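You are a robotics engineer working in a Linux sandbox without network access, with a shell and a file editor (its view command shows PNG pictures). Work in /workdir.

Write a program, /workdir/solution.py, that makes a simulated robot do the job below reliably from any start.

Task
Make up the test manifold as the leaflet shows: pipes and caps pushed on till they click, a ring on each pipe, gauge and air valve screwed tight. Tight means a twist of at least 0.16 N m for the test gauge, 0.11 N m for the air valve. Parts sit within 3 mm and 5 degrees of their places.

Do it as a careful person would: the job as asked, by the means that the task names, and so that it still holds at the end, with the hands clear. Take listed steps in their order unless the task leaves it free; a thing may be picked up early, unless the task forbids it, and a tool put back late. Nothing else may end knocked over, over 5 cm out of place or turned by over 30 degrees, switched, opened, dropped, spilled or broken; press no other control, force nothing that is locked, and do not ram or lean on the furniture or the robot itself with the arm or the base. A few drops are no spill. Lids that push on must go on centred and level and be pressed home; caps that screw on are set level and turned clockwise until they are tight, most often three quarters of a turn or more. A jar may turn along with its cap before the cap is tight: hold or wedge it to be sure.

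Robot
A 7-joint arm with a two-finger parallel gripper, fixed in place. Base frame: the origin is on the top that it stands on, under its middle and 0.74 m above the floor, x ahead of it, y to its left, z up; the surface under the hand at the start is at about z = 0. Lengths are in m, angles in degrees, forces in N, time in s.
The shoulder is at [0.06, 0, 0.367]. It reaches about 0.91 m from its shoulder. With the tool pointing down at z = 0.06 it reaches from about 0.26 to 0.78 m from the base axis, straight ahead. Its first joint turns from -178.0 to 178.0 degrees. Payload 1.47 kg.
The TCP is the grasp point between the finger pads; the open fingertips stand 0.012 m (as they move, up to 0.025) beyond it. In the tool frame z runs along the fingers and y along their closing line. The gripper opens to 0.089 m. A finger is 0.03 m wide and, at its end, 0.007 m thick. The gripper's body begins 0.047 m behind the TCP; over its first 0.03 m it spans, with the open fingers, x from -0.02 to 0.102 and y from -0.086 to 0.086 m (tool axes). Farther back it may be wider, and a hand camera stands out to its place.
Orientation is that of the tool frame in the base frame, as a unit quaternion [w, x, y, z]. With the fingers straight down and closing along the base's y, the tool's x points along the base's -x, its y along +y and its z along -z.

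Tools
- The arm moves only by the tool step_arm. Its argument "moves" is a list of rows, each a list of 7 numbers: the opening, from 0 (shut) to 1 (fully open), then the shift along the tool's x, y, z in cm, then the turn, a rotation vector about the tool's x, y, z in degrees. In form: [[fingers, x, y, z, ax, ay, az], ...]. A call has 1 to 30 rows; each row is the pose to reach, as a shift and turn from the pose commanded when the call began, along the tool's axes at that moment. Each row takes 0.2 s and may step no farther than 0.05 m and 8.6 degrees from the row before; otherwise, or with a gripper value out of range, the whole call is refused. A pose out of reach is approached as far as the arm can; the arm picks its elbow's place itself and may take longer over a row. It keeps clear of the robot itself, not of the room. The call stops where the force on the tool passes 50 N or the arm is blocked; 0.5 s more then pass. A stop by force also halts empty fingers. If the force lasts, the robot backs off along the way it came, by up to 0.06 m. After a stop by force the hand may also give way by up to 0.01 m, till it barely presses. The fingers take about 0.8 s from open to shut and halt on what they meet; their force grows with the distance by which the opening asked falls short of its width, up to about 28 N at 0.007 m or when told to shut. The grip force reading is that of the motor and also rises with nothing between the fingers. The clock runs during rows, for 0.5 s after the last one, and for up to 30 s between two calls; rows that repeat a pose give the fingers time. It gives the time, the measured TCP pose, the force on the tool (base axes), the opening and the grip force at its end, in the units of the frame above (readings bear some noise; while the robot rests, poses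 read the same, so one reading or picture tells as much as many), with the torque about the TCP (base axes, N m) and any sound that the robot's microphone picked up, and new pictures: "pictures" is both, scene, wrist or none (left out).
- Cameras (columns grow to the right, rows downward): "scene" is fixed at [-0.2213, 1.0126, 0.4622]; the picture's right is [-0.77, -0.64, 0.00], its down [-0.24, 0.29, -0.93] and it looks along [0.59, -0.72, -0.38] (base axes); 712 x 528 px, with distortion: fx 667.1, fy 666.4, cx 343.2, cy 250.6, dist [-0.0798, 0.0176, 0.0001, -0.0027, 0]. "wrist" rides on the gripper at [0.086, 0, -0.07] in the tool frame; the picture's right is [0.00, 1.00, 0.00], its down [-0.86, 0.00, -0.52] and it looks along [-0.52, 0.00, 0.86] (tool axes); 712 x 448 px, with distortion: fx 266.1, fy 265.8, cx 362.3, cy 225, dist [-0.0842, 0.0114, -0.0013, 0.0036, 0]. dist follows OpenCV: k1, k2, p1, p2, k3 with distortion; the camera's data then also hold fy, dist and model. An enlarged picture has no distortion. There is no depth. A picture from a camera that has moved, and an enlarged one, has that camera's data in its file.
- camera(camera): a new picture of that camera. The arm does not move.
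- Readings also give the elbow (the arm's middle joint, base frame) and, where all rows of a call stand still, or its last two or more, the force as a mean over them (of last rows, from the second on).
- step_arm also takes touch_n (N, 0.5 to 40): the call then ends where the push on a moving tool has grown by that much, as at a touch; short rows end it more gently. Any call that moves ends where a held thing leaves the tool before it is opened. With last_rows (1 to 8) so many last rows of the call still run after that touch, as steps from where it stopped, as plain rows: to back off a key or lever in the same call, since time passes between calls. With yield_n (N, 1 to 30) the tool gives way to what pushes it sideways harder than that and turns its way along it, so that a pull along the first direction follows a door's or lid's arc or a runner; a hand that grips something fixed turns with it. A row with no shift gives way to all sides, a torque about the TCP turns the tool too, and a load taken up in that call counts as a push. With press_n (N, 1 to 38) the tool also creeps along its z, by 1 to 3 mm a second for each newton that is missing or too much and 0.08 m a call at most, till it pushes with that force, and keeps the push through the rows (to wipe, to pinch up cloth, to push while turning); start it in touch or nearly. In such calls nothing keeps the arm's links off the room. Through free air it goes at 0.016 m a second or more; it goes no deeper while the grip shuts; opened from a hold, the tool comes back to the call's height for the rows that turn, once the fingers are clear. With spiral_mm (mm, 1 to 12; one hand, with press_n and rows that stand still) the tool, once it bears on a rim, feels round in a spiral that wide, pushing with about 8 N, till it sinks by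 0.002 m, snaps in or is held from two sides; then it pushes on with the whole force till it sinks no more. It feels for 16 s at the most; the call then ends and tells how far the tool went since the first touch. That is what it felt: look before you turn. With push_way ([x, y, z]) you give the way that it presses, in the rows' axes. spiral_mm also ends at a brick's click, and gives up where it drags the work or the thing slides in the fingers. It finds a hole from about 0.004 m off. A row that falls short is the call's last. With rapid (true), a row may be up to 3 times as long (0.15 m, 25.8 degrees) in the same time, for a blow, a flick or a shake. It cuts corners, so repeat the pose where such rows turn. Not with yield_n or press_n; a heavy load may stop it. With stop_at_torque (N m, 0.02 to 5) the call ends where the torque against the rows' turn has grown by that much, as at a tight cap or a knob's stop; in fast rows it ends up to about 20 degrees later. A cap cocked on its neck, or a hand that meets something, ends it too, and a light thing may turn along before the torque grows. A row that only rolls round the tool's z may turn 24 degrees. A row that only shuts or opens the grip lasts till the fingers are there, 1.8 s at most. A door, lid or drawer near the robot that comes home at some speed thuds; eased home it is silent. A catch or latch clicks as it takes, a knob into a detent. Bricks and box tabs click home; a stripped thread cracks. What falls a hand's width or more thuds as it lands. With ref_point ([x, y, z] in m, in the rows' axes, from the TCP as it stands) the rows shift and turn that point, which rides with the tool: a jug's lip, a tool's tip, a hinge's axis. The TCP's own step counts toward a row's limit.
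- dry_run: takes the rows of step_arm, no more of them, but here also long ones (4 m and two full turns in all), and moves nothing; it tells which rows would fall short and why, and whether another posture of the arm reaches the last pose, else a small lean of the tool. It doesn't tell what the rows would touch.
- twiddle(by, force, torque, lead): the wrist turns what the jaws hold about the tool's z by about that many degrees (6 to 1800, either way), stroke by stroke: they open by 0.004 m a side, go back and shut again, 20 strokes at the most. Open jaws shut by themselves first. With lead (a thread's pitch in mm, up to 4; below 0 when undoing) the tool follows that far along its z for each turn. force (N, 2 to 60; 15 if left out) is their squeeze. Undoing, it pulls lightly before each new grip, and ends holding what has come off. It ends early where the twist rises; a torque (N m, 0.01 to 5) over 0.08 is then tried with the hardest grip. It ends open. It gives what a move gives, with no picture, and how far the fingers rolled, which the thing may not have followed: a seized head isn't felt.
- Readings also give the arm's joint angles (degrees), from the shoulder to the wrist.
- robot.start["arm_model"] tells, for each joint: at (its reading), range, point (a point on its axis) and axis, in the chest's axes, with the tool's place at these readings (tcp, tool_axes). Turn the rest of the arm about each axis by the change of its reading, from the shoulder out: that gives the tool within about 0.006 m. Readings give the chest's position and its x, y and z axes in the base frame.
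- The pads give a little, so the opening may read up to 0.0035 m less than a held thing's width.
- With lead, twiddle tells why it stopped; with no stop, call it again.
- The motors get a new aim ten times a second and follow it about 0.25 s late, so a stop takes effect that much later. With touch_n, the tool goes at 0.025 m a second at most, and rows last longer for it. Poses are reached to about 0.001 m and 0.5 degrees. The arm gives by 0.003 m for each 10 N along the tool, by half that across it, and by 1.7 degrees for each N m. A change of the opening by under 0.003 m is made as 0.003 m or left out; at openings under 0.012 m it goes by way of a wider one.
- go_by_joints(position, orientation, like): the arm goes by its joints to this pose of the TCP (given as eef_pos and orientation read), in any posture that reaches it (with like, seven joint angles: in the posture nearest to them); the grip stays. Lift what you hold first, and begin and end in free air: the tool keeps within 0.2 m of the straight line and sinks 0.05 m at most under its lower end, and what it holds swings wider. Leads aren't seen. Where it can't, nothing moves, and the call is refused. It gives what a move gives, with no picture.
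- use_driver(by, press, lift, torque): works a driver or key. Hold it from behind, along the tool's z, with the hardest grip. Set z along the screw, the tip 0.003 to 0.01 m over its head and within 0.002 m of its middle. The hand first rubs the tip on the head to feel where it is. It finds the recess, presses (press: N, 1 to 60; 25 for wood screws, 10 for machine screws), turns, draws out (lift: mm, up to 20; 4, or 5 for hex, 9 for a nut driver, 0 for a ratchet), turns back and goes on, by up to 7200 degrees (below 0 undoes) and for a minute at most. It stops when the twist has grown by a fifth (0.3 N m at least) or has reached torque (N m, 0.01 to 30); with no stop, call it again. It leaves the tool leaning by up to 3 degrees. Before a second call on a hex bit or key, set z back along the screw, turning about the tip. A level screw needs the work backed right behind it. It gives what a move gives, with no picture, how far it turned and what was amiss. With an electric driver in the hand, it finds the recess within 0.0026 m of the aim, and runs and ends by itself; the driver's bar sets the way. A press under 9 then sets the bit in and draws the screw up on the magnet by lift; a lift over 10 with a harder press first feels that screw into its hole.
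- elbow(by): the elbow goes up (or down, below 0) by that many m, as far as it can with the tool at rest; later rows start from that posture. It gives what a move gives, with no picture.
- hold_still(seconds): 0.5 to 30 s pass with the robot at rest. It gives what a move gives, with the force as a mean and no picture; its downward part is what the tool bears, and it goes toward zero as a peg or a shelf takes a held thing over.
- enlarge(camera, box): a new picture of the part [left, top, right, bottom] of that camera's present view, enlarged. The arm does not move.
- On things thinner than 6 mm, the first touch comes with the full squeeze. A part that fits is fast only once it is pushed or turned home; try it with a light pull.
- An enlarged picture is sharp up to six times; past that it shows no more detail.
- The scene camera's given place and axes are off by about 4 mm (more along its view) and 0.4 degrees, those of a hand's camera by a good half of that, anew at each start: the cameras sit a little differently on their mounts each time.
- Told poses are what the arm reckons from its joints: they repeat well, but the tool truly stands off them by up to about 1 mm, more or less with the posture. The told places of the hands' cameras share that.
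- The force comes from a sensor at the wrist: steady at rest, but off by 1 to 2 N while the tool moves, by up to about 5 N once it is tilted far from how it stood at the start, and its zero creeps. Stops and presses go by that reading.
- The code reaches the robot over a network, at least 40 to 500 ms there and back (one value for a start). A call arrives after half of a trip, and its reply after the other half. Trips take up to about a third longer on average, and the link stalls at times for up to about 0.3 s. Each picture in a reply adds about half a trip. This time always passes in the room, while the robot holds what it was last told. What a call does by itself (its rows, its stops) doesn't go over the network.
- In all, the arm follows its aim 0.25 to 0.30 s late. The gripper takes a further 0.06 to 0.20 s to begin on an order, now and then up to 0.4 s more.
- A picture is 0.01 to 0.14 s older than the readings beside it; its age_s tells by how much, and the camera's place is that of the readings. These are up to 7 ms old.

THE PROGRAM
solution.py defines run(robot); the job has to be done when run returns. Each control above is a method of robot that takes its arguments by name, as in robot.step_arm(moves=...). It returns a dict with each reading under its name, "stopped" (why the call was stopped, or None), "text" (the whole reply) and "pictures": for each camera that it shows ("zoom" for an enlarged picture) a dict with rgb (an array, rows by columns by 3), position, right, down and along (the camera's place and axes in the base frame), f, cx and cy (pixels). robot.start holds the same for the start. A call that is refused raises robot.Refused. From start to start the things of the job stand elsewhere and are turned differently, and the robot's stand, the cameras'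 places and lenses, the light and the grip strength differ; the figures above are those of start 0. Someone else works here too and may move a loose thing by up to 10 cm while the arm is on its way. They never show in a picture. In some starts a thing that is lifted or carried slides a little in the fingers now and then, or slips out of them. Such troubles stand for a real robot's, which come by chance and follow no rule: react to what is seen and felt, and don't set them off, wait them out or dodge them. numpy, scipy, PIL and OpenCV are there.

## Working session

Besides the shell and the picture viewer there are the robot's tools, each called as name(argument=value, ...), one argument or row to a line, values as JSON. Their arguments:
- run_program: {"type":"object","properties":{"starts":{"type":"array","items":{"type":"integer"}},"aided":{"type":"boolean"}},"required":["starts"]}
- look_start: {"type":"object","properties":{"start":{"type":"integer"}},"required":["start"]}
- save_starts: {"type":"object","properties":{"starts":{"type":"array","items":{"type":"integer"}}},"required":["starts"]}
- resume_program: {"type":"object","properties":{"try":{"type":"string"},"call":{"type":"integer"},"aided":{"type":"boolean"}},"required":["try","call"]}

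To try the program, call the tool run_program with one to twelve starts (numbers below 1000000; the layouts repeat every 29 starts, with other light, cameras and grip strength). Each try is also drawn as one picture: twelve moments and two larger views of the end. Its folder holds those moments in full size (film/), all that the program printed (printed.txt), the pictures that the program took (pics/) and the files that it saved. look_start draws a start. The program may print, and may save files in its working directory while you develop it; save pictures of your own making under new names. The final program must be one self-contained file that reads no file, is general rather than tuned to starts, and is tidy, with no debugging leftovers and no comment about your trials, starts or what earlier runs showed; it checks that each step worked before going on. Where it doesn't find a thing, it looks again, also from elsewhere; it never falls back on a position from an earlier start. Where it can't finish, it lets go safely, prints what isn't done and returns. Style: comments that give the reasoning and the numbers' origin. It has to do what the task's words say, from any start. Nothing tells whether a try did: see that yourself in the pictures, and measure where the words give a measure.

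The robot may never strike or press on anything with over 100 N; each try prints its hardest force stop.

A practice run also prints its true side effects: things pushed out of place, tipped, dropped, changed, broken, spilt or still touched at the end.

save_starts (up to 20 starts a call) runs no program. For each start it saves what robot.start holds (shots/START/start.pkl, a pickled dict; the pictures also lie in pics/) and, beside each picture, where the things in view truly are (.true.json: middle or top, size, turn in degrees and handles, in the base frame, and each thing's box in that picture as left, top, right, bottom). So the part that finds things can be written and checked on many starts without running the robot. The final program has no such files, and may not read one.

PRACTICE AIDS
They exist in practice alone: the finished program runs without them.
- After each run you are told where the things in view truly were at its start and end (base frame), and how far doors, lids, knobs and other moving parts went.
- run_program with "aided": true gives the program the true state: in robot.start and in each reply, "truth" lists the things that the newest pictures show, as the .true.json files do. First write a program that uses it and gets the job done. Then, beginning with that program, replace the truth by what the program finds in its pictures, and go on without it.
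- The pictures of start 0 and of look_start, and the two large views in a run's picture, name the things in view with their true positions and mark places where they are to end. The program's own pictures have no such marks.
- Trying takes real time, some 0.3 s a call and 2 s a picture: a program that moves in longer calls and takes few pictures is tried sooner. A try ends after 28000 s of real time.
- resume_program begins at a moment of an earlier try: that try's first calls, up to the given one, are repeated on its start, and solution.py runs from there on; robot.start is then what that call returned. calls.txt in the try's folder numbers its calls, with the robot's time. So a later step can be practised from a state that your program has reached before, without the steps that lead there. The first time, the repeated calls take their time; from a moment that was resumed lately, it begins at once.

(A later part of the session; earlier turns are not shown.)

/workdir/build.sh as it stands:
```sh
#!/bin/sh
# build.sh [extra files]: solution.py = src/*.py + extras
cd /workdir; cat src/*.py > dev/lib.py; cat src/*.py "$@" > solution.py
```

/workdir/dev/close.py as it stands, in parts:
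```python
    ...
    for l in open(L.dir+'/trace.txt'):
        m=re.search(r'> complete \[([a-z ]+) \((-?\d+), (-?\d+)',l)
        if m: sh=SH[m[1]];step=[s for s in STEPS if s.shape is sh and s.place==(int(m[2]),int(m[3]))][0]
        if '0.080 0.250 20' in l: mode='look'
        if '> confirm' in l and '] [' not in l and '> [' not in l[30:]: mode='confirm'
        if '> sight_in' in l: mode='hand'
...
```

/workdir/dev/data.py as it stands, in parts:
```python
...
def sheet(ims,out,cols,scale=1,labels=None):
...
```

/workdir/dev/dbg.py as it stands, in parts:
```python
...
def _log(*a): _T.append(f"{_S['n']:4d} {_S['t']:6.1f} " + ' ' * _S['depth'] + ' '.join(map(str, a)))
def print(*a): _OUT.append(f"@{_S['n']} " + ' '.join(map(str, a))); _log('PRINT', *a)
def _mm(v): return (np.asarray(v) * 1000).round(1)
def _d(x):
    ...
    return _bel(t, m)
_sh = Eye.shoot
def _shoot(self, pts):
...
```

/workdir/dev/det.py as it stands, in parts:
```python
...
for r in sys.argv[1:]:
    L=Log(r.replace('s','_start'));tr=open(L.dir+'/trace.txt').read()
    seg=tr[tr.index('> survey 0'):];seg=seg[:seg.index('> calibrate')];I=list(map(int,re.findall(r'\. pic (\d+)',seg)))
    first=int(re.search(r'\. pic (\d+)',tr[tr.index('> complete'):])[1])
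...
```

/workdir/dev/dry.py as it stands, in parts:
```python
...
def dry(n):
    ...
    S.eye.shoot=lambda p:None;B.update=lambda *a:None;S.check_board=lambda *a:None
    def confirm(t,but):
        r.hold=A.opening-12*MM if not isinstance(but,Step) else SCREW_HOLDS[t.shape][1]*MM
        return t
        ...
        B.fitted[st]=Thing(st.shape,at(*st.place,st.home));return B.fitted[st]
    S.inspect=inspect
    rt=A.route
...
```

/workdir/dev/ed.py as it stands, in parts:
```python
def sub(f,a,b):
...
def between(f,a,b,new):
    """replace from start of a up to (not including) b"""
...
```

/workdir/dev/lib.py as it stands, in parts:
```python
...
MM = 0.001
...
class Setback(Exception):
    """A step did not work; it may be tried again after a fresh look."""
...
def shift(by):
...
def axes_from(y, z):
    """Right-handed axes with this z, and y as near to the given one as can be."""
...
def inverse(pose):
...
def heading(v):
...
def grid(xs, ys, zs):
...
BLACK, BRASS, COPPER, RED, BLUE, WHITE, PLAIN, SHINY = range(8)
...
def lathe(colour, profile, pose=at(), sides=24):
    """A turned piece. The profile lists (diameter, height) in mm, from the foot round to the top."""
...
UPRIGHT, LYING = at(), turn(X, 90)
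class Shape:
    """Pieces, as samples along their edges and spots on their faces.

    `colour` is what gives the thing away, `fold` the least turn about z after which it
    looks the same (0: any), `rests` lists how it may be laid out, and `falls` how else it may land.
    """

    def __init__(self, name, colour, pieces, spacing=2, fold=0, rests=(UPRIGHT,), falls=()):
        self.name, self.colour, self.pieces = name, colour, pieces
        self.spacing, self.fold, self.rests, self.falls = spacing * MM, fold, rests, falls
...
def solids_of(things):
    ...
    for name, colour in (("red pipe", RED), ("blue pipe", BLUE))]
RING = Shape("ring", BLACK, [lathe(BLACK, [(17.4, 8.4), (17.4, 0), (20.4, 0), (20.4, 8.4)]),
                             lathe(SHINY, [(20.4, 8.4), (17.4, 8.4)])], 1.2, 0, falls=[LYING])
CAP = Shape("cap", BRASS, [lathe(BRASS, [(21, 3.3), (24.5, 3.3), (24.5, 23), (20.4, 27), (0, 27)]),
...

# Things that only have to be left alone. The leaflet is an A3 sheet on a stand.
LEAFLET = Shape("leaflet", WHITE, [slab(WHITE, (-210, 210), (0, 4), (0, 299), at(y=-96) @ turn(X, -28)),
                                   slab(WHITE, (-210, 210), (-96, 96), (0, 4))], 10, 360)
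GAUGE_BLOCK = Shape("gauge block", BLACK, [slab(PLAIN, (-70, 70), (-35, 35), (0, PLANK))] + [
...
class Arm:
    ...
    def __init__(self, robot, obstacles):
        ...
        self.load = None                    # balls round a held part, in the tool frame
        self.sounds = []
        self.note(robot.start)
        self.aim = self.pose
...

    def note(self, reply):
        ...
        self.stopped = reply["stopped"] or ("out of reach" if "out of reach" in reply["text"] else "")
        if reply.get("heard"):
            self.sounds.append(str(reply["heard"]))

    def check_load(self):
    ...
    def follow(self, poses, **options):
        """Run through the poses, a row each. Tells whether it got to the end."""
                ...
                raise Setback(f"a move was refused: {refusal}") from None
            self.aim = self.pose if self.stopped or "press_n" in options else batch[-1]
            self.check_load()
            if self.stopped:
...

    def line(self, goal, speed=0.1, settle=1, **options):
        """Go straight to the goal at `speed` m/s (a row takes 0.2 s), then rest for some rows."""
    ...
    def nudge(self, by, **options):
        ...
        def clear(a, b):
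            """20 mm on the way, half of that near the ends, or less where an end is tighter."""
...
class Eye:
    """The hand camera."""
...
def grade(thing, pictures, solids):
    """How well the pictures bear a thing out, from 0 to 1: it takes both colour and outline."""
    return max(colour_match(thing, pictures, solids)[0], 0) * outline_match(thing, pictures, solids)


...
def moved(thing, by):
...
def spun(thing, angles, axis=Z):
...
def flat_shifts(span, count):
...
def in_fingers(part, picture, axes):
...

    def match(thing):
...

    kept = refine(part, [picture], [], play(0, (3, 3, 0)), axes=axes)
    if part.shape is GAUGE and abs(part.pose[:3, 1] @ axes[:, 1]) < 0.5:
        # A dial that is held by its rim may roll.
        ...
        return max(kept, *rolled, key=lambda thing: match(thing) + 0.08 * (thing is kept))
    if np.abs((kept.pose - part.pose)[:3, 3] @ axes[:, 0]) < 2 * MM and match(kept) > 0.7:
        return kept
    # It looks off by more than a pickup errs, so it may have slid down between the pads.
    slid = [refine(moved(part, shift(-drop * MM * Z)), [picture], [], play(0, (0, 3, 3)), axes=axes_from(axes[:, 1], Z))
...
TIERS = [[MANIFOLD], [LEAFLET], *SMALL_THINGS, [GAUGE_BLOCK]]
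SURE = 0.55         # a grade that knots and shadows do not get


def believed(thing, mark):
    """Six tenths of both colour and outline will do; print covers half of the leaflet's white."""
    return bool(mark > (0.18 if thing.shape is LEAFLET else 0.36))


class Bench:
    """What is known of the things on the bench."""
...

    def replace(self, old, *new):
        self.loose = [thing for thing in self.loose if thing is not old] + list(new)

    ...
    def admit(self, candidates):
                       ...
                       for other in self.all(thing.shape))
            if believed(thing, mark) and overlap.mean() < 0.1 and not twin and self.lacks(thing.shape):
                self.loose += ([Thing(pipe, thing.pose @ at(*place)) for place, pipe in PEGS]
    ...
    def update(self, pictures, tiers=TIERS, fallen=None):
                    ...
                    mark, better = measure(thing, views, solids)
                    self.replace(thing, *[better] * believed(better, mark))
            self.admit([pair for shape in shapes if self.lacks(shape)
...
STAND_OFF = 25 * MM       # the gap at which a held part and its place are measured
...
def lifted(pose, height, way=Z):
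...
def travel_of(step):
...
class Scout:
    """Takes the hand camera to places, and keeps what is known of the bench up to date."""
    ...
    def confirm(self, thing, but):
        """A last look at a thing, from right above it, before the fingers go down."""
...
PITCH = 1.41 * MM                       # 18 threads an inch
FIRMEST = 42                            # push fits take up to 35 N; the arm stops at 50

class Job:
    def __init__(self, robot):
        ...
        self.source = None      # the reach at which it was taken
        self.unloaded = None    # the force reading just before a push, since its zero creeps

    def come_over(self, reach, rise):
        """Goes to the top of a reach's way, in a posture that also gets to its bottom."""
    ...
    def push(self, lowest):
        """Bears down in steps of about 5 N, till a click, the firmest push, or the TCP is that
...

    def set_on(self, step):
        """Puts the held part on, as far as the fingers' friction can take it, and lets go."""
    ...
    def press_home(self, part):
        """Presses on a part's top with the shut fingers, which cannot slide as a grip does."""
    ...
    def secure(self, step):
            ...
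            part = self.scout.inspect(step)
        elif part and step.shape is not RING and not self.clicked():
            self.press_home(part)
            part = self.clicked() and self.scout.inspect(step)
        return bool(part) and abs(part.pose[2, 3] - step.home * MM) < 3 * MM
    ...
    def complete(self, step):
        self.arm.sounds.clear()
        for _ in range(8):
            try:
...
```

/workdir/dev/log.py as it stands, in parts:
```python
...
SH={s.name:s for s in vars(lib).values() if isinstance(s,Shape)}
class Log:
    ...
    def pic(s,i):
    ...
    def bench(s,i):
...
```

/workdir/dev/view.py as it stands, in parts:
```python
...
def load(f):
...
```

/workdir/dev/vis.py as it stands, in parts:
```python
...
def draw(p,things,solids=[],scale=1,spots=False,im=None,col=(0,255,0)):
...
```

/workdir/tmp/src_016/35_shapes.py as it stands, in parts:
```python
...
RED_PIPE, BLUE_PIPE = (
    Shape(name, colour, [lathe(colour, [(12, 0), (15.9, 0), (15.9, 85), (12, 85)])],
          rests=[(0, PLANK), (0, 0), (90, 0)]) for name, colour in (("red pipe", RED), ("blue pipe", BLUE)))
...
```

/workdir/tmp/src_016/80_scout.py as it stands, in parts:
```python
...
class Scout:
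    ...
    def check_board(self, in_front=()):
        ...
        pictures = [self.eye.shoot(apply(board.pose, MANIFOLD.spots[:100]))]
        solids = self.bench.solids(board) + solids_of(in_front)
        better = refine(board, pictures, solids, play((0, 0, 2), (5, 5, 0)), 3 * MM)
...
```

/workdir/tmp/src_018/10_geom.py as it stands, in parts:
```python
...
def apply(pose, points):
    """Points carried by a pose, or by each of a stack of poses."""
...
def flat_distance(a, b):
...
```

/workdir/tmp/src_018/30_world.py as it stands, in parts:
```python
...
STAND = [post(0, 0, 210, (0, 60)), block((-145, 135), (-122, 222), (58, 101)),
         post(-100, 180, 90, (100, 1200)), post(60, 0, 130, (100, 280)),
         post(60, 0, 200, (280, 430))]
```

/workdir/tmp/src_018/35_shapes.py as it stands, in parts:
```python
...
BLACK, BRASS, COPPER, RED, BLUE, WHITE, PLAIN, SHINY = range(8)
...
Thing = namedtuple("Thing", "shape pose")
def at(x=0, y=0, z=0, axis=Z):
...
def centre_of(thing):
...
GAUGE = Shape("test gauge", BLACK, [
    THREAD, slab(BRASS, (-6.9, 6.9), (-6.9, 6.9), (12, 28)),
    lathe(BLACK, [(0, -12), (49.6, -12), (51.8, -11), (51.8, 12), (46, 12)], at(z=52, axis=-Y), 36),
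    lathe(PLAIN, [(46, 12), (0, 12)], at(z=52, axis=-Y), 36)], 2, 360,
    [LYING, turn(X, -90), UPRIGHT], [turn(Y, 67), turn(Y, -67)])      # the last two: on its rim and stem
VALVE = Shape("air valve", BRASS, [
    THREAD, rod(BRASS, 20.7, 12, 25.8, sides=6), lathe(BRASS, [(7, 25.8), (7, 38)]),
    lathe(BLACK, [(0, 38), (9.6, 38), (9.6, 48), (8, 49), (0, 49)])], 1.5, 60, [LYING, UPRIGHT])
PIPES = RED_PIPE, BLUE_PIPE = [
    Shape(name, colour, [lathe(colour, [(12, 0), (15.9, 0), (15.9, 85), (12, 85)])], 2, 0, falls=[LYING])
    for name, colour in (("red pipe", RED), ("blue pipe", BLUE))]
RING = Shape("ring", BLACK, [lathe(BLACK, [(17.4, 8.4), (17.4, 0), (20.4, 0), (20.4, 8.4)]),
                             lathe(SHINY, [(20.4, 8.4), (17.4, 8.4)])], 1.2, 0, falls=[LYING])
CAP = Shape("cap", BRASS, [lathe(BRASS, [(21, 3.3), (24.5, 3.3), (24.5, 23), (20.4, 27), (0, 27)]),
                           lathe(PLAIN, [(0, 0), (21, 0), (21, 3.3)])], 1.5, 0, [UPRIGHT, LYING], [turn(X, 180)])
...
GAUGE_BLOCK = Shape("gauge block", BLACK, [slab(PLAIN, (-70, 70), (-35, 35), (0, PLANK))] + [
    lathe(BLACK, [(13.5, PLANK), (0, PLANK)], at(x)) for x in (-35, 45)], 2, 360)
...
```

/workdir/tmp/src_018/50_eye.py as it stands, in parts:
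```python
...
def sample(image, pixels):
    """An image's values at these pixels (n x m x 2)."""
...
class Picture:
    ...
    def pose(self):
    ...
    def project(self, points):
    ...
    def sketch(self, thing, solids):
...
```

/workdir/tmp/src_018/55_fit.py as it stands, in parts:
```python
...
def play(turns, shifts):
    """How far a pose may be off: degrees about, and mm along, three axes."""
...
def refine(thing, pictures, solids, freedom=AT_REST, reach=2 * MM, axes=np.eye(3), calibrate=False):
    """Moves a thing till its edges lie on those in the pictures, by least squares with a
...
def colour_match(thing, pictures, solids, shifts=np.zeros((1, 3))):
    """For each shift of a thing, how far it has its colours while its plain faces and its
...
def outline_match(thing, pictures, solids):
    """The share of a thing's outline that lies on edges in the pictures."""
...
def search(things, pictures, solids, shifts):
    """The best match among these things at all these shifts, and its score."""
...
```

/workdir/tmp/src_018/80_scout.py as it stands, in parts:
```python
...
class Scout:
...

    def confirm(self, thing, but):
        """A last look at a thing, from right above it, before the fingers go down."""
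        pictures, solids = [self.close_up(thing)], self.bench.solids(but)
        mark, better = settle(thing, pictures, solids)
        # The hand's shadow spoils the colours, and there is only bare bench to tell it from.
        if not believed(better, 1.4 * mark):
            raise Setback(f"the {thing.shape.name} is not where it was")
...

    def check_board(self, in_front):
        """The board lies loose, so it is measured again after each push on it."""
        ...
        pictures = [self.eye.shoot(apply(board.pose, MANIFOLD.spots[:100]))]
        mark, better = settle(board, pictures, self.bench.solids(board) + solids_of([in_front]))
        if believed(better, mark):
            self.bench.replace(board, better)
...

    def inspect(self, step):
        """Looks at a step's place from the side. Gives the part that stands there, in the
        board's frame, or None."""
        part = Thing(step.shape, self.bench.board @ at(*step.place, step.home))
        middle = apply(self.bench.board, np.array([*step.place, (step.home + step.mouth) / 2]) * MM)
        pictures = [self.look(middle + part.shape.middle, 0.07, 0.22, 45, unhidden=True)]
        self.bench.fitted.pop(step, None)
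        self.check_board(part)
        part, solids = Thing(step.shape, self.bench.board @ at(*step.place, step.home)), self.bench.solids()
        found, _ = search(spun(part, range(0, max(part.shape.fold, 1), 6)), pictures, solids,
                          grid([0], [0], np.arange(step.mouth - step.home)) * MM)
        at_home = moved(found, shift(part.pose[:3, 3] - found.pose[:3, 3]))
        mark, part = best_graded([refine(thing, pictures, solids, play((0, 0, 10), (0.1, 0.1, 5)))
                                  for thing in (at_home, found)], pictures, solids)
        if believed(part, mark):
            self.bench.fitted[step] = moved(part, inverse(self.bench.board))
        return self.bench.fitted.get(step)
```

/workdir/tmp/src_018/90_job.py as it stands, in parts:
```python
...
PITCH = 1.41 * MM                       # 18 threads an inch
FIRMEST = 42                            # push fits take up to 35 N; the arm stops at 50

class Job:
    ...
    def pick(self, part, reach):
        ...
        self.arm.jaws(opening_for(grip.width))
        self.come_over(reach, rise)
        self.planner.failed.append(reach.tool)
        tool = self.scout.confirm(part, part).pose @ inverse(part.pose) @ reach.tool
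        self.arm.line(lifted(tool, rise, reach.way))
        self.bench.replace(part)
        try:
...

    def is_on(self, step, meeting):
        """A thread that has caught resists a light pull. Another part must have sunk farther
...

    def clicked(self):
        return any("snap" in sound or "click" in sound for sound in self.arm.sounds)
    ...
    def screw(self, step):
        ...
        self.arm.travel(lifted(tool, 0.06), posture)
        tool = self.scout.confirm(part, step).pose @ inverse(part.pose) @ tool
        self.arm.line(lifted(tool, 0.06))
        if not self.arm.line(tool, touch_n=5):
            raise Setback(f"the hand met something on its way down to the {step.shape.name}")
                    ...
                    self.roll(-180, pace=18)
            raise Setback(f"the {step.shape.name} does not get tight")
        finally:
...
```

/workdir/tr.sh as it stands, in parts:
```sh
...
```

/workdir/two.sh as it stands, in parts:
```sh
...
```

View /workdir/tmp/a.png

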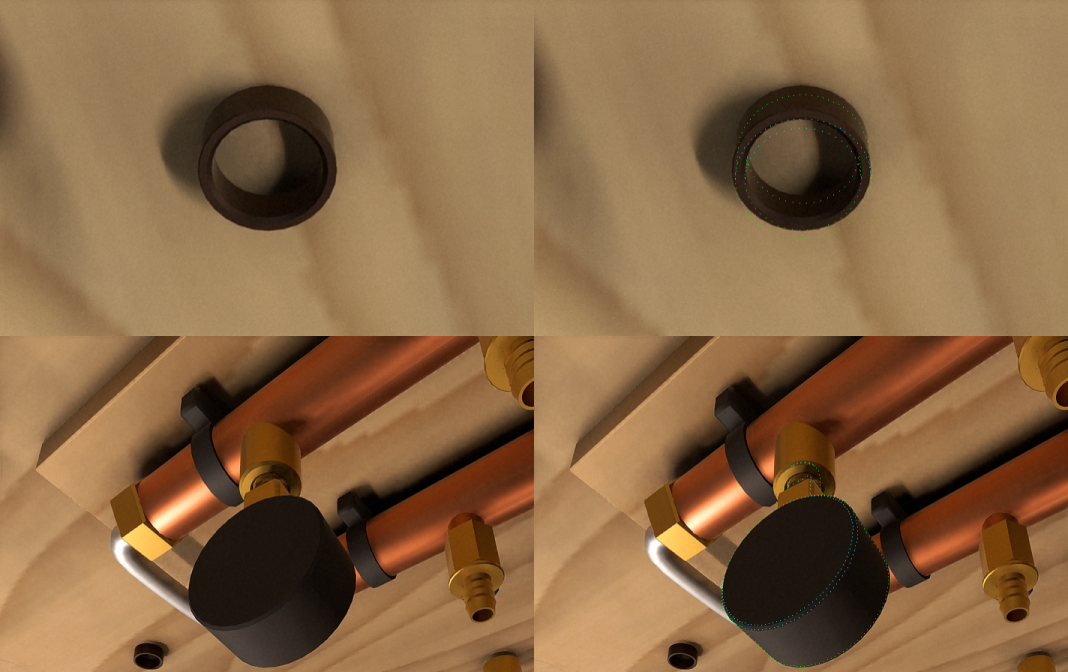

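```bash
cd /workdir && export OMP_NUM_THREADS=1 OPENBLAS_NUM_THREADS=1; cat > dev/tru.py <<'E'
"""tru.py 018s5 SHAPE from to(calls): true vs believed places per picture when they change"""
from log import *
L=Log(sys.argv[1].replace('s','_start'));sh=getattr(lib,sys.argv[2]);a,b=map(int,sys.argv[3:5]);seen={};old=None
N={GAUGE:'gauge',VALVE:'valve',RING:'ring',CAP:'cap',RED_PIPE:'red',BLUE_PIPE:'blue pipe'}[sh]
for i,d in enumerate(L.P):
    if not a<=d['n']<=b: continue
    T=[tuple((np.array(t['centre'])*1000).round().astype(int).tolist()+[t.get('tilt')]) for t in d['truth'] or [] if N in t['name'] and 'block' not in t['name'] and 'centre' in t]
    new=[t for t in T if not any(np.abs(np.array(t[:3])-s[:3]).max()<3 for s in seen)];seen.update(dict.fromkeys(new))
    K=sorted((centre_of(Thing(sh,p))*100).round().astype(int).tolist() for n,p in d['loose'] if n==sh.name)
    if new or K!=old: print('pic',i,'call',d['n'],'new true',new,'| known cm' ,K if K!=old else '=')
    old=K
E
python dev/tru.py 018s5 RING 380 425; ./tr.sh 018_start5 389 395 110 | grep -v J; python dev/tru.py 018s16 RING 305 345;  python dev/tru.py 018s9 CAP 625 690; ./tr.sh 018_start9 651 657 110| grep -v J; python dev/tru.py 018s11 RING 0 620
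```

```text
pic 57 call 382 new true [(660, 249, 4, 0), (385, -166, 86, 0), (620, 212, 4, 0), (449, -103, 86, 0)] | known cm [[62, 21, 0], [66, 25, 0]]
pic 61 call 399 new true [(709, 200, 4, 0)] | known cm [[62, 21, 0]]
pic 66 call 416 new true [] | known cm [[62, 21, 0], [71, 20, 0]]
389 . 2r [ 0.36 0. -0. ] [659.6 249.6 97.4] F [ 0. -0.3 0. ] Tz 0.0 w 32.3 
390 . pic 60 [303, 170, 422, 245]
390 grade <ring [660. 249.8 0. ] tilt0.0 yaw0.0> 0.71
391 . 2r [ 0.36 -0. 0. ] [659.6 249.6 97.4] F [-0.1 -0.5 0. ] Tz 0.0 w 32.3 
392 . 5r [0.36 7. 0. ] {'touch_n': 5} [659.9 250.3 27.4] F [-0.2 -0.4 -0.1] Tz 0.01 w 32.3 
393 . 2r [0.14 0. 0. ] [659.8 250.4 27.4] F [-0.2 -0.4 0. ] Tz 0.01 w 12.5 
394 . 2r [0.36 0. 0. ] [659.8 250.4 27.4] F [-0.2 -0.3 0. ] Tz 0.01 w 32.3 
395 . 7r [ 0.36 -7. 0. ] [659.8 250.1 96.8] F [ 0. -0.4 -0.2] Tz 0.0 w 32.3 
395 ! pick the fingers did not close on the ring
395 ! fetch the fingers did not close on the ring
395 PRINT ring: the fingers did not close on the ring
395 > regroup [ring (-20, -40)]
395 > clear_hand ring
pic 45 call 308 new true [(223, 371, 4, 0), (140, 340, 4, 0), (306, 430, 4, 0), (495, 271, 4, 0)] | known cm [[14, 34, 0], [22, 37, 0], [30, 43, 0], [49, 27, 0]]
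pic 49 call 325 new true [(283, 366, 4, 0)] | known cm [[14, 34, 0], [30, 43, 0], [49, 27, 0]]
pic 54 call 342 new true [] | known cm [[14, 34, 0], [28, 37, 0], [31, 43, 0], [49, 27, 0]]
pic 100 call 632 new true [(130, -448, 14, 0), (266, -455, 14, 0), (239, -188, 14, 0), (387, -258, 159, 0)] | known cm [[13, -45, 1], [24, -19, 1], [27, -45, 1]]
pic 105 call 648 new true [] | known cm [[13, -45, 1], [24, -19, 1], [27, -46, 1]]
pic 107 call 661 new true [(109, -530, 14, 0)] | known cm [[24, -19, 1], [27, -46, 1]]
pic 112 call 679 new true [] | known cm [[11, -53, 1], [24, -19, 1], [27, -46, 1]]
651 . 2r [0.41 0. 0. ] [ 131.4 -447.5 97.4] F [ 0.2 -0.3 0.2] Tz -0.01 w 36.5 
652 . pic 106 [302, 175, 421, 249]
652 grade <cap [ 130.9 -447.9 -0. ] tilt0.0 yaw0.0> 1.20
653 . 2r [ 0.41 0. -0. ] [ 131.4 -447.5 97.4] F [ 0.2 -0.4 0.1] Tz 0.0 w 36.5 
654 . 5r [ 0.41 7. -0. ] {'touch_n': 5} [ 131. -448.2 27.6] F [0.2 0. 0.2] Tz -0.01 w 36.5 
655 . 2r [ 0.19 0. -0. ] [ 130.9 -447.9 27.4] F [ 0.2 -0.1 0.3] Tz -0.01 w 16.3 
656 . 2r [ 0.41 0. -0. ] [ 130.9 -447.9 27.3] F [ 0.2 -0.1 0.2] Tz -0.01 w 36.5 
657 . 7r [ 0.41 -7. -0. ] [ 130.7 -447.4 97.1] F [ 0.2 -0.1 0. ] Tz -0.01 w 36.5 
657 ! pick the fingers did not close on the cap
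657 ! fetch the fingers did not close on the cap
657 PRINT cap: the fingers did not close on the cap
657 > regroup [cap (115, 40)]
657 > clear_hand cap
pic 0 call 4 new true [(468, 198, 4, 0), (375, 71, 4, 0), (417, 149, 4, 0), (590, 247, 4, 0)] | known cm []
pic 11 call 44 new true [] | known cm [[37, 7, 0], [42, 15, 0], [47, 20, 0], [59, 25, 0]]
pic 53 call 385 new true [(447, -103, 196, 0)] | known cm [[42, 15, 0], [47, 20, 0], [59, 25, 0]]
pic 54 call 394 new true [(449, -102, 86, 0)] | known cm =
pic 58 call 410 new true [(384, -169, 196, 0)] | known cm [[42, 15, 0], [59, 25, 0]]
pic 59 call 415 new true [(384, -168, 201, 31)] | known cm =
pic 63 call 427 new true [(378, -172, 201, 35), (446, -101, 86, 0)] | known cm =
pic 64 call 438 new true [(438, 258, 4, 0)] | known cm [[42, 15, 0], [44, 26, 0], [59, 25, 0]]
pic 71 call 471 new true [(382, -163, 196, 0)] | known cm [[42, 15, 0], [44, 26, 0]]
pic 72 call 480 new true [(378, -161, 86, 0)] | known cm =
pic 76 call 496 new true [(421, -9, 197, 0)] | known cm [[44, 26, 0]]
pic 77 call 505 new true [(421, -11, 86, 0)] | known cm =
pic 80 call 512 new true [] | known cm []
pic 84 call 527 new true [] | known cm [[44, 26, 0]]
pic 100 call 582 new true [] | known cm []
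pic 104 call 597 new true [] | known cm [[44, 26, 0]]
```

```bash
cd /workdir && export OMP_NUM_THREADS=1 OPENBLAS_NUM_THREADS=1
cat > tmp/t1.py <<'E'
import sys;sys.path.insert(0,'/workdir/dev')
from log import *
ims=[];lab=[]
L=Log('018_start11')
for i in (79,99):
    p=L.pic(i);B=L.bench(i)
    t=min(B.all(RING),key=lambda t:flat_distance(t.pose[:3,3],(.438,.258)));print(t.pose.round(4));so=B.solids(t)
    m,f=settle(t,[p],so);im=p.rgb.copy();draw(p,[f],STAND,im=im);u,v=p.project(centre_of(f)).astype(int);ims+=[p.rgb,im[v-56:v+56,u-89:u+89]];print(m,f.pose[:3,3],colour_match(f,[p],so),outline_match(f,[p],so),len(views_of(t,[p],so)))
sheet([cv2.resize(i,(712,448)) for i in ims],'/workdir/tmp/a.png',2,.6,['']*4)
E
python tmp/t1.py
```

```text
[[ 1.      0.      0.      0.4378]
 [-0.      1.     -0.      0.2575]
 [-0.      0.      1.      0.    ]
 [ 0.      0.      0.      1.    ]]
0.32083286837160024 [4.37606341e-01 2.57311688e-01 1.49668532e-07] [0.35949451] 0.892455550430732 1
[[ 3.659e-01 -9.307e-01  3.900e-03  4.374e-01]
 [ 9.305e-01  3.659e-01  1.460e-02  2.574e-01]
 [-1.500e-02 -1.700e-03  9.999e-01  1.000e-04]
 [ 0.000e+00  0.000e+00  0.000e+00  1.000e+00]]
0.34645359194719727 [4.37602564e-01 2.57206817e-01 9.19047604e-05] [0.39893782] 0.8684400761338787 1
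```

View /workdir/tmp/a.png

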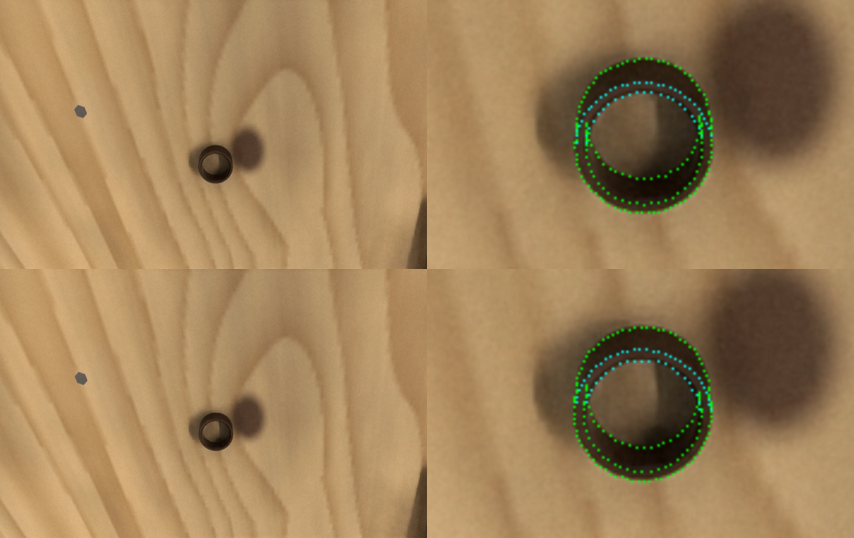

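```bash
cd /workdir && cat > dev/ringset.py <<'E'
"""ringset.py runs: tones on/beside ring candidates -> tmp/rs_<run>.pkl"""
from log import *
import re
for r in sys.argv[1:]:
    L=Log(r.replace('s','_start'));out=[];mode=None;groups=[];sh=None
    for l in open(L.dir+'/trace.txt'):
        m=re.search(r'> complete \[([a-z ]+) \((-?\d+), (-?\d+)',l)
        if m: sh=SH[m[1]];step=[s for s in STEPS if s.shape is sh and s.place==(int(m[2]),int(m[3]))][0]
        if '0.080 0.250 20' in l: mode='look'
        if '> confirm' in l: mode='confirm'
        if '0.070 0.220 45' in l: mode='inspect'
        m=re.search(r'\. pic (\d+)',l)
        if m and mode: groups.append((mode,[int(m[1])],step));mode=None
    first=groups[0][1][0]
    for mode,I,step in [('survey',list(range(1,7)),None)]+groups:
        i=first if mode=='survey' else I[0]
        P=[L.pic(k) for k in I];L.pic(i);B=L.bench(i);known=B.all(RING)
        if mode=='inspect':
            if step.shape not in (RING,*PIPES) or i+2>=len(L.P): continue
            B=L.bench(i+2);rs=[s for s in STEPS if s.shape is RING and s.place==step.place][0];B.fitted.pop(rs,None)
            C=[(0,refine(Thing(RING,B.board@at(*step.place,82)),P,B.solids(),play(0,(.1,.1,5))))]
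        else:
            B.loose=[t for t in B.loose if t.shape not in (RING,GAUGE_BLOCK)];C=B.candidates(RING,P,False)
        T=[t['centre'] for k in I for t in L.P[k]['truth'] or [] if 'ring' in t['name'] and 'centre' in t]+[centre_of(t) for t in known]
        so=B.solids();done=[]
        for m,t in sorted(C,key=lambda c:-c[0]):
            if any(flat_distance(t.pose[:3,3],d)<.02 for d in done): continue
            done.append(t.pose[:3,3]);d=min([flat_distance(t.pose[:3,3],c) for c in T]+[1]);V=views_of(t,P,so) if mode!='inspect' else P
            if mode=='inspect': d=step.shape is not RING
            if .003<d<.025: continue
            on=[];off=[]
            for p in V:
                s=p.sketch(t,so)
                if len(s.spots) and len(s.beside):
                    on.append(sample(p.tones,p.project(apply(t.pose,s.spots))[None])[0][s.colours==BLACK]-p.eye.wood);off.append(sample(p.tones,p.project(apply(t.pose,s.beside))[None])[0]-p.eye.wood)
            if on: out.append(dict(mode=mode,true=d<.003,on=on,off=off,outline=outline_match(t,V,so),colour=colour_match(t,V,so)[0],id=f'{r}:{I[0]}',xy=t.pose[:2,3]))
    pickle.dump(out,open(f'/workdir/tmp/rs_{r}.pkl','wb'));print(r,len(out),end='; ',flush=True)
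E
./two.sh dev/ringset.py 018s1 018s3 018s5 018s9 018s16 018s10 018s11 018s12 016s0 016s2 016s4 016s6 016s7 016s8 016s18
cat > tmp/t2.py <<'E'
import pickle,glob,numpy as np
D=[d for f in glob.glob('/workdir/tmp/rs_*.pkl') for d in pickle.load(open(f,'rb'))]
ramp=lambda v,a,b:np.clip((v-a)/(b-a),0,1)
def sc(d,a,b): return np.mean([ramp(on[:,0],a,b).mean()-ramp(off[:,0],a,b).mean() for on,off in zip(d['on'],d['off']) if len(on)])*d['outline']
for name,f in [('now',lambda d:d['colour']*d['outline'])]+[(f'{a},{b}',lambda d,a=a,b=b:sc(d,a,b)) for a,b in((-.45,-.72),(-.45,-.9),(-.55,-.9),(-.5,-1.1),(-.65,-1.0))]:
    print(name.ljust(12),end='')
    for m in('survey','look','confirm','inspect'):
        t=sorted(f(d) for d in D if d['mode']==m and d['true']);n=sorted([0,0]+[f(d) for d in D if d['mode']==m and not d['true']])
        print(f"| {m} T{len(t)} {t[0]:.2f} {t[1]:.2f} {np.percentile(t,10):.2f} {np.median(t):.2f} F{len(n)-2} {n[-2]:.2f} {n[-1]:.2f}",end=' ')
    print()
E
python tmp/t2.py
```

```text
018s1 31; 018s3 31; 018s5 31; 018s9 37; 018s16 32; 018s10 24; 018s11 36; 018s12 28; 016s0 31; 016s2 28; 016s4 26; 016s6 34; 016s7 32; 016s8 32; 016s18 27; now         | survey T60 0.39 0.42 0.46 0.54 F40 0.13 0.13 | look T140 0.36 0.38 0.44 0.54 F24 0.11 0.16 | confirm T72 0.33 0.38 0.42 0.51 F1 0.00 0.20 | inspect T60 0.34 0.40 0.50 0.58 F63 0.07 0.07 
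-0.45,-0.72 | survey T60 0.42 0.43 0.47 0.54 F40 0.15 0.15 | look T140 0.36 0.39 0.45 0.55 F24 0.13 0.18 | confirm T72 0.35 0.36 0.42 0.51 F1 0.00 0.18 | inspect T60 0.14 0.19 0.25 0.45 F63 0.11 0.15 
-0.45,-0.9  | survey T60 0.36 0.38 0.43 0.54 F40 0.09 0.11 | look T140 0.40 0.43 0.47 0.56 F24 0.08 0.12 | confirm T72 0.39 0.42 0.44 0.53 F1 0.00 0.14 | inspect T60 0.18 0.24 0.28 0.47 F63 0.07 0.08 
-0.55,-0.9  | survey T60 0.33 0.35 0.42 0.53 F40 0.08 0.11 | look T140 0.42 0.43 0.49 0.58 F24 0.08 0.08 | confirm T72 0.40 0.43 0.46 0.55 F1 0.00 0.12 | inspect T60 0.19 0.27 0.30 0.49 F63 0.04 0.05 
-0.5,-1.1   | survey T60 0.25 0.27 0.34 0.47 F40 0.06 0.11 | look T140 0.32 0.37 0.46 0.54 F24 0.07 0.08 | confirm T72 0.39 0.40 0.44 0.53 F1 0.00 0.10 | inspect T60 0.22 0.26 0.28 0.48 F63 0.02 0.05 
-0.65,-1.0  | survey T60 0.21 0.26 0.34 0.48 F40 0.07 0.10 | look T140 0.30 0.32 0.50 0.57 F24 0.04 0.08 | confirm T72 0.37 0.39 0.45 0.55 F1 0.00 0.08 | inspect T60 0.24 0.27 0.31 0.52 F63 0.00 0.03 
```

```bash
cd /workdir && ./tr.sh 018_start9 488 530 120 | grep "plan\|REFUSED\|PRINT\|touch"; cat dev/ed.py; PYTHONPATH=dev python - <<'E'
from ed import *
sub('35','''looks the same (0: any), `rests` lists how it may be laid out, and `falls` how else it may land.
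    """

    def __init__(self, name, colour, pieces, spacing=2, fold=0, rests=(UPRIGHT,), falls=()):
        self.name, self.colour, self.pieces = name, colour, pieces''','''looks the same (0: any), `rests` lists how it may be laid out, `falls` how else it may
    land, and `likeness` is how well the real thing matches at best.
    """

    def __init__(self, name, colour, pieces, spacing=2, fold=0, rests=(UPRIGHT,), falls=(), likeness=1):
        self.name, self.colour, self.pieces, self.likeness = name, colour, pieces, likeness''')
sub('35','''RING = Shape("ring", BLACK, [lathe(BLACK, [(17.4, 8.4), (17.4, 0), (20.4, 0), (20.4, 8.4)]),
                             lathe(SHINY, [(20.4, 8.4), (17.4, 8.4)])], 1.2, 0, falls=[LYING])''','''# A ring's shadow fills a third of its surroundings, and passes for black.
RING = Shape("ring", BLACK, [lathe(BLACK, [(17.4, 8.4), (17.4, 0), (20.4, 0), (20.4, 8.4)]),
                             lathe(SHINY, [(20.4, 8.4), (17.4, 8.4)])], 1.2, 0, falls=[LYING], likeness=0.7)''')
sub('35','(0, 4))], 10, 360)','(0, 4))], 10, 360, likeness=0.5)')
sub('35','The leaflet is an A3 sheet on a stand.','The leaflet is an A3 sheet, half covered by print.')
sub('60','''def believed(thing, mark):
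    """Six tenths of both colour and outline will do; print covers half of the leaflet's white."""
    return bool(mark > (0.18 if thing.shape is LEAFLET else 0.36))


''','')
sub('60','SURE = 0.55 ','LIKELY = 0.36       # six tenths of both colour and outline\nSURE = 0.55 ')
sub('60','if believed(thing, mark) and','if mark > LIKELY and')
sub('60','self.replace(thing, *[better] * believed(better, mark))','self.replace(thing, better if mark > LIKELY else None)')
sub('60','''    def replace(self, old, *new):
        self.loose = [thing for thing in self.loose if thing is not old] + list(new)''','''    def replace(self, old, new):
        self.loose = [thing for thing in (*self.loose, new) if thing and thing is not old]''')
sub('90','self.bench.replace(part)','self.bench.replace(part, None)')
sub('55','''    return max(colour_match(thing, pictures, solids)[0], 0) * outline_match(thing, pictures, solids)''','''    colour = max(colour_match(thing, pictures, solids)[0], 0) / thing.shape.likeness
    return colour * outline_match(thing, pictures, solids)''')
sub('55','''    if np.abs((kept.pose - part.pose)[:3, 3] @ axes[:, 0]) < 2 * MM and match(kept) > 0.7:
        return kept
    # It looks off by more than a pickup errs, so it may have slid down between the pads.''','''    if part.shape is RING or np.abs((kept.pose - part.pose)[:3, 3] @ axes[:, 0]) < 2 * MM and match(kept) > 0.7:
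        return kept
    # It looks off by more than a pickup errs, so it may have slid down (a ring would be gone).''')
sub('55','''    kept = refine(part, [picture], [], play(0, (3, 3, 0)), axes=axes)
''','''    kept = max((refine(moved(part, shift(by * MM * axes[:, 0])), [picture], [], play(0, (3, 3, 0)), axes=axes)
                for by in (0, -2, 2)), key=match)
''')
sub('80','''        mark, better = settle(thing, pictures, solids)
        # The hand's shadow spoils the colours, and there is only bare bench to tell it from.
        if not believed(better, 1.4 * mark):''','''        _, rough = settle(thing, pictures, solids)
        # A fit can lodge on the wrong side of a thin wall, so it is also tried from all round.
        mark, better = best_graded([refine(moved(rough, shift(by)), pictures, solids, reach=MM)
                                    for by in flat_shifts(1.5 * MM, 3)], pictures, solids)
        # The hand's shadow spoils the colours, and there is only bare bench to tell it from.
        if mark < 0.8 * LIKELY:''')
sub('80','if believed(better, mark):','if mark > LIKELY:')
s=open('/workdir/src/80_scout.py').read();i=s.index('    def inspect(self, step):')
open('/workdir/src/80_scout.py','w').write(s[:i]+'''    def inspect(self, step):
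        """Looks at a step's place from one side, and from others if it seems empty. Gives
        the part that stands there, in the board's frame, or None."""
        home = Thing(step.shape, at(*step.place, step.home))
        heights = grid([0], [0], range(step.mouth - step.home)) * MM
        middle = apply(self.bench.board, centre_of(home) + heights.mean(0))
        for side in (0, 100, -100):
            azimuth = heading(self.arm.kin.shoulder - middle) + side
            pictures = [self.look(middle, 0.07, 0.22, 45, azimuth, unhidden=True)]
            self.check_board()
            solids = self.bench.solids(step)
            seated = spun(moved(home, self.bench.board), range(0, max(step.shape.fold, 1), 12))
            raised = [search([thing], pictures, solids, heights)[0] for thing in seated]
            mark, part = best_graded([refine(thing, pictures, solids, play((0, 0, 10), (0.1, 0.1, 5)))
                                      for thing in seated + raised], pictures, solids)
            if mark > LIKELY:
                self.bench.fitted[step] = moved(part, inverse(self.bench.board))
                return self.bench.fitted[step]
        del self.bench.fitted[step]
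        return None


''')
sub('80','def check_board(self, in_front):','def check_board(self, *in_front):')
sub('80','solids_of([in_front])','solids_of(in_front)')
sub('40','''            self.aim = self.pose if self.stopped or "press_n" in options else batch[-1]
''','''            # A stop moves the commanded pose; that shows at the latest when the arm is free again.
            astray = np.linalg.norm((self.pose - batch[-1])[:3, 3]) > 1.5 * MM and np.linalg.norm(self.force) < 3
            self.aim = self.pose if self.stopped or "press_n" in options or astray else batch[-1]
''')
sub('90','''        self.come_over(reach, rise)
        self.planner.failed.append(reach.tool)
''','''        self.planner.failed.append(reach.tool)
        self.come_over(reach, rise)
''')
between('90','    def is_on(self, step, meeting):','    def clicked(self):','''    def holds_fast(self):
        """Whether the held part resists a light pull: 3 mm of the arm's give make 6 to 9 N."""
        here = self.arm.pose
        self.arm.line(lifted(here, 3 * MM), speed=0.01, settle=3)
        if self.arm.force[2] > self.unloaded[2] - 3:
            return False
        return self.arm.line(here, speed=0.01)

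    def sink(self, step, meeting):
        """Feels down past the pose at which the parts meet, and tells how deep it got. If the
        part rubs on the mouth's edge, the hand gives way, and a second go takes it in."""
        for _ in range(2):
            self.feel_down(lifted(self.arm.aim, meeting[2, 3] - travel_of(step) - 2 * MM - self.arm.aim[2, 3]))
            depth = meeting[2, 3] - self.arm.pose[2, 3]
            if not MM < depth < 5.5 * MM:
                break
        return depth

    def start_thread(self, step, meeting):
        """Tries place after place, lifting in between: a foot that is dragged over the rim
        cocks the part in the fingers. Tells whether the thread has caught."""
        sideways = axes_from(meeting[:3, 1], Z)
        for offset in TRIAL_PLACES:
            aside = shift(sideways @ offset) @ meeting
            self.arm.line(lifted(aside, self.arm.aim[2, 3] - aside[2, 3]))
            depth = self.sink(step, meeting)
            if depth > 3 * MM and self.holds_fast():
                return True
            self.rise(max(depth, 0) + 4 * MM)
        return False

    def slip_over(self, step, meeting, spiral):
        """Tells whether a pipe, ring or cap got onto its counterpart: it grips that, or has sunk
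        farther than it may tip or slide in the fingers, and not gone so far aside as to miss it."""
        if self.sink(step, meeting) > 9 * MM:
            return True
        self.arm.follow([self.arm.aim] * 2, press_n=8, spiral_mm=spiral, push_way=(-self.arm.aim[2, :3]).tolist())
        if meeting[2, 3] - self.arm.pose[2, 3] > 9 * MM > flat_distance(meeting[:3, 3], self.arm.pose[:3, 3]):
            self.sink(step, meeting)
            return True
        self.rise(3 * MM)       # takes the push off
        return step.shape is not RING and self.holds_fast()

    def insert(self, step):
        """Gets the held part's foot into, or over, its mouth. Gives the tool pose at which they met."""
        fitting = self.planner.fitting(step, self.grip) or self.planner.fitting(step, self.grip, any_way=True)
        if not fitting:
            raise Setback(f"there is no room to fit the {step.shape.name} as it is held")
        self.planner.failed.append(fitting.tool)
        self.come_over(fitting, travel_of(step) + STAND_OFF)
        # A ring that has missed is tipped in the fingers; it has to be laid down and taken anew.
        for spiral in (4,) if step.shape is RING else (4, 7):
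            meeting = self.line_up(step)
            self.unloaded = self.arm.force
            if self.start_thread(step, meeting) if step.shape in TIGHT else self.slip_over(step, meeting, spiral):
                self.planner.failed.pop()
                return lifted(self.arm.pose, meeting[2, 3] - self.arm.pose[2, 3])
            self.rise(meeting[2, 3] + STAND_OFF - self.arm.pose[2, 3])
            self.scout.check_board(Thing(step.shape, self.arm.pose @ inverse(self.grip.tool)))
        raise Setback(f"the {step.shape.name} does not go on")

''')
sub('90','''FIRMEST = 42 ''','''# A thread finds its port from 1 mm off. The picture is twice as sure across the pads (y) as along them.
TRIAL_PLACES = MM * np.array(sorted(((1.2 * (column + row / 2), row, 0) for row in (0, 1, -1) for column in range(-4, 5)),
                                    key=lambda place: np.hypot(place[0], 2 * place[1]))[:15])
FIRMEST = 42 ''')
E
sed -i '/^_bel = believed/,/return _bel(t, m)/d' dev/dbg.py; python - <<'E'
s=open('/workdir/dev/dbg.py').read()
s=s.replace("_sh = Eye.shoot","""_bg = best_graded
def best_graded(things, *a):
    r = _bg(things, *a)
    if not _S['quiet'] and _tb.extract_stack()[-2].name != 'settle': _log('grade', _d(r[1]), f'{r[0]:.2f}')
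    return r
_sh = Eye.shoot""")
open('/workdir/dev/dbg.py','w').write(s)
E
grep -n "believed" src/*.py dev/*.py | grep -v lib.py | cut -c1-120; grep -n "def clicked" -B3 -A3 src/90_job.py
```

```text
493 < plan ((3.406 P[161.7 72.1 30.2]z[-0.26 0. -0.97]x0 G20 [ 0. 0. 1000.]) None)
494 REFUSED go_by_joints it found no way there; nothing moved
495 REFUSED go_by_joints it found no way there; nothing moved
496 REFUSED go_by_joints it found no way there; nothing moved
496 REFUSED go_by_joints it found no way there; nothing moved
496 PRINT ring: a joint move was refused: it found no way there; nothing moved
523 < plan ((3.620 P[166.8 72.4 31.5]z[-0.43 -0.25 -0.87]x30 G20 [433. 250. 866.]) None)
530 . 5r [0.36 7. 0. ] {'touch_n': 5} [166.6 72.2 31.7] F [ 0.2 -0.4 0.8] Tz -0.03 w 32.3 
def sub(f,a,b):
    f=__import__('glob').glob(f'/workdir/src/{f}*')[0] if '/' not in f else f
    s=open(f).read(); assert s.count(a)==1,(f,a,s.count(a)); open(f,'w').write(s.replace(a,b))
def between(f,a,b,new):
    """replace from start of a up to (not including) b"""
    f=__import__('glob').glob(f'/workdir/src/{f}*')[0] if '/' not in f else f
    s=open(f).read(); assert s.count(a)==1,(f,a,s.count(a)); i=s.index(a); j=s.index(b,i+1) if b else len(s); open(f,'w').write(s[:i]+new+s[j:])
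dev/tru.py:1:"""tru.py 018s5 SHAPE from to(calls): true vs believed places per picture when they change"""
159-            self.scout.check_board(Thing(step.shape, self.arm.pose @ inverse(self.grip.tool)))
160-        raise Setback(f"the {step.shape.name} does not go on")
161-
162:    def clicked(self):
163-        return any("snap" in sound or "click" in sound for sound in self.arm.sounds)
164-
165-    def push(self, lowest):
```

```bash
cd /workdir && PYTHONPATH=dev python - <<'E'
from ed import *
between('90','    def clicked(self):','    def set_on(self, step):','''    def push(self, lowest):
        """Bears down in steps of about 5 N while the TCP is above `lowest`. The part is home at a
        click, or at the firmest push. The arm also bends sideways, by 0.15 mm a newton (data sheet)."""
        for _ in range(20):
            load = self.arm.force - self.unloaded
            self.is_home = self.arm.clicked or load[2] > FIRMEST
            if self.is_home or self.arm.pose[2, 3] < lowest:
                return
            self.arm.nudge(np.r_[0.15 * load[:2], -2] * MM, speed=0.005, settle=2)

''')
sub('90','FIRMEST = 42                            # push fits take up to 35 N; the arm stops at 50','FIRMEST = 38                            # push fits take up to 35 N; the arm stops at 50')
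sub('90','''        self.unloaded = None    # the force reading just before a push, since its zero creeps
''','''        self.unloaded = None    # the force reading just before a push, since its zero creeps
        self.is_home = False    # whether the last push took its part home
''')
sub('90','''            meeting = self.line_up(step)
            self.unloaded = self.arm.force
''','''            meeting = self.line_up(step)
            self.unloaded, self.arm.clicked = self.arm.force, False
''')
sub('90','''        self.unloaded = self.arm.force
        self.feel_down(lifted(reach.tool, -3 * MM))''','''        self.unloaded, self.arm.clicked = self.arm.force, False
        self.feel_down(lifted(reach.tool, -3 * MM))''')
sub('90','''and not self.clicked():
            self.press_home(part)
            part = self.clicked() and''','''and not self.is_home:
            self.press_home(part)
            part = self.is_home and''')
sub('90','        self.arm.sounds.clear()\n','')
sub('40','        self.sounds = []\n','        self.clicked = False\n')
sub('40','''        if reply.get("heard"):
            self.sounds.append(str(reply["heard"]))
''','''        self.clicked |= any(sound in str(reply.get("heard")) for sound in ("snap", "click"))
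''')
E
cat > dev/stress.py <<'E'


# ======== DEV ONLY: deliberate mis-aim
_off = {}; _si2 = Scout.sight_in
def _sight2(self, step, held):
    part, mouth = _si2(self, step, held)
    if step not in _off:
        rng = np.random.default_rng(int(abs(mouth[0]) * 1e6) + STEPS.index(step))
        k = 1.0 if step.shape in TIGHT else 0.8
        _off[step] = axes_from(self.arm.pose[:3, 1], Z) @ (rng.normal(0, k, 3) * (1.6, 0.6, 0)) * MM
    _log('OFFSET', _mm(_off[step]))
    return part, mouth + _off[step]
Scout.sight_in = _sight2
_rg = Job.regroup
def _rg2(self, step):
    if step in _off: _off[step] = np.zeros(3)
    return _rg(self, step)
Job.regroup = _rg2
E
python - <<'E'
s=open('/workdir/dev/dry.py').read()
s=s.replace("S.inspect=inspect","S.inspect=inspect;J.holds_fast=lambda:True")
open('/workdir/dev/dry.py','w').write(s)
E
./build.sh dev/dbg.py dev/stress.py && python -m pyflakes dev/lib.py 2>&1 | head; ./two.sh dev/dry.py 13 14 | cut -c1-200; cat > tmp/t1.py <<'E'
import sys;sys.path.insert(0,'/workdir/dev')
from log import *
import time
for run,i,k in (('018_start12',14,0),('018_start1',16,0),('018_start1',26,0),('018_start9',56,6)):
    L=Log(run);p=L.pic(i);S=Scout.__new__(Scout);S.bench=L.bench(i);S.arm=L.arm;S.look=lambda *a,**k:p;S.check_board=lambda:None
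    t=time.time();r=S.inspect(STEPS[k]);print(run,r and (r.pose[:3,3].round(4),heading(r.pose[:3,0])),round(time.time()-t,1))
L=Log('018_start11');p=L.pic(57);S.bench=B=L.bench(57);S.close_up=lambda t:p
t=min(B.all(RING),key=lambda t:flat_distance(t.pose[:3,3],(.467,.197)));print(S.confirm(t,t).pose[:3,3]);print((TRIAL_PLACES*1000)[:,:2].round(1).tolist())
E
OMP_NUM_THREADS=1 python tmp/t1.py
```

```text
python3.13: No module named pyflakes
13 48s 88 joint moves
14 50s 85 joint moves
018_start12 (array([-0.0649,  0.0401,  0.0625]), -7.078375002476993) 2.9
018_start1 None 7.2
018_start1 (array([-0.0651,  0.0399,  0.0661]), -3.5991927926901237) 2.4
018_start9 (array([0.0248, 0.0402, 0.0818]), -1.985384001070998e-17) 0.1
[4.67549697e-01 1.97123137e-01 3.98521667e-09]
[[0.0, 0.0], [-1.2, 0.0], [1.2, 0.0], [-0.6, 1.0], [0.6, 1.0], [-0.6, -1.0], [0.6, -1.0], [-2.4, 0.0], [2.4, 0.0], [-1.8, 1.0], [1.8, 1.0], [-1.8, -1.0], [1.8, -1.0], [-3.6, 0.0], [3.6, 0.0]]
```

```bash
cd /workdir && PYTHONPATH=dev python - <<'E'
from ed import *
sub('90','''        tool = self.scout.confirm(part, step).pose @ inverse(part.pose) @ tool
        self.arm.line(lifted(tool, 0.06))
''','''        # Unless it stands as it should from here too, it is cocked, and counts as loose again.
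        fitted = self.bench.fitted.pop(step)
        tool = self.scout.confirm(part).pose @ inverse(part.pose) @ tool
        self.bench.fitted[step] = fitted
        self.arm.line(lifted(tool, 0.06))
''')
sub('90','''            raise Setback(f"the {step.shape.name} does not get tight")''','''            del self.bench.fitted[step]
            raise Setback(f"the {step.shape.name} does not get tight")''')
sub('90','self.scout.confirm(part, part)','self.scout.confirm(part)')
sub('80','def confirm(self, thing, but):','def confirm(self, thing):')
sub('80','[self.close_up(thing)], self.bench.solids(but)','[self.close_up(thing)], self.bench.solids(thing)')
sub('/workdir/dev/dry.py','''    def confirm(t,but):
        r.hold=A.opening-12*MM if not isinstance(but,Step) else''','''    def confirm(t):
        r.hold=A.opening-12*MM if traceback.extract_stack()[-2].name!='screw' else''')
E
./build.sh dev/dbg.py dev/stress.py && ./two.sh dev/dry.py 15 17 | cut -c1-200
```

```text
15 69s 73 joint moves
17 45s 83 joint moves
```

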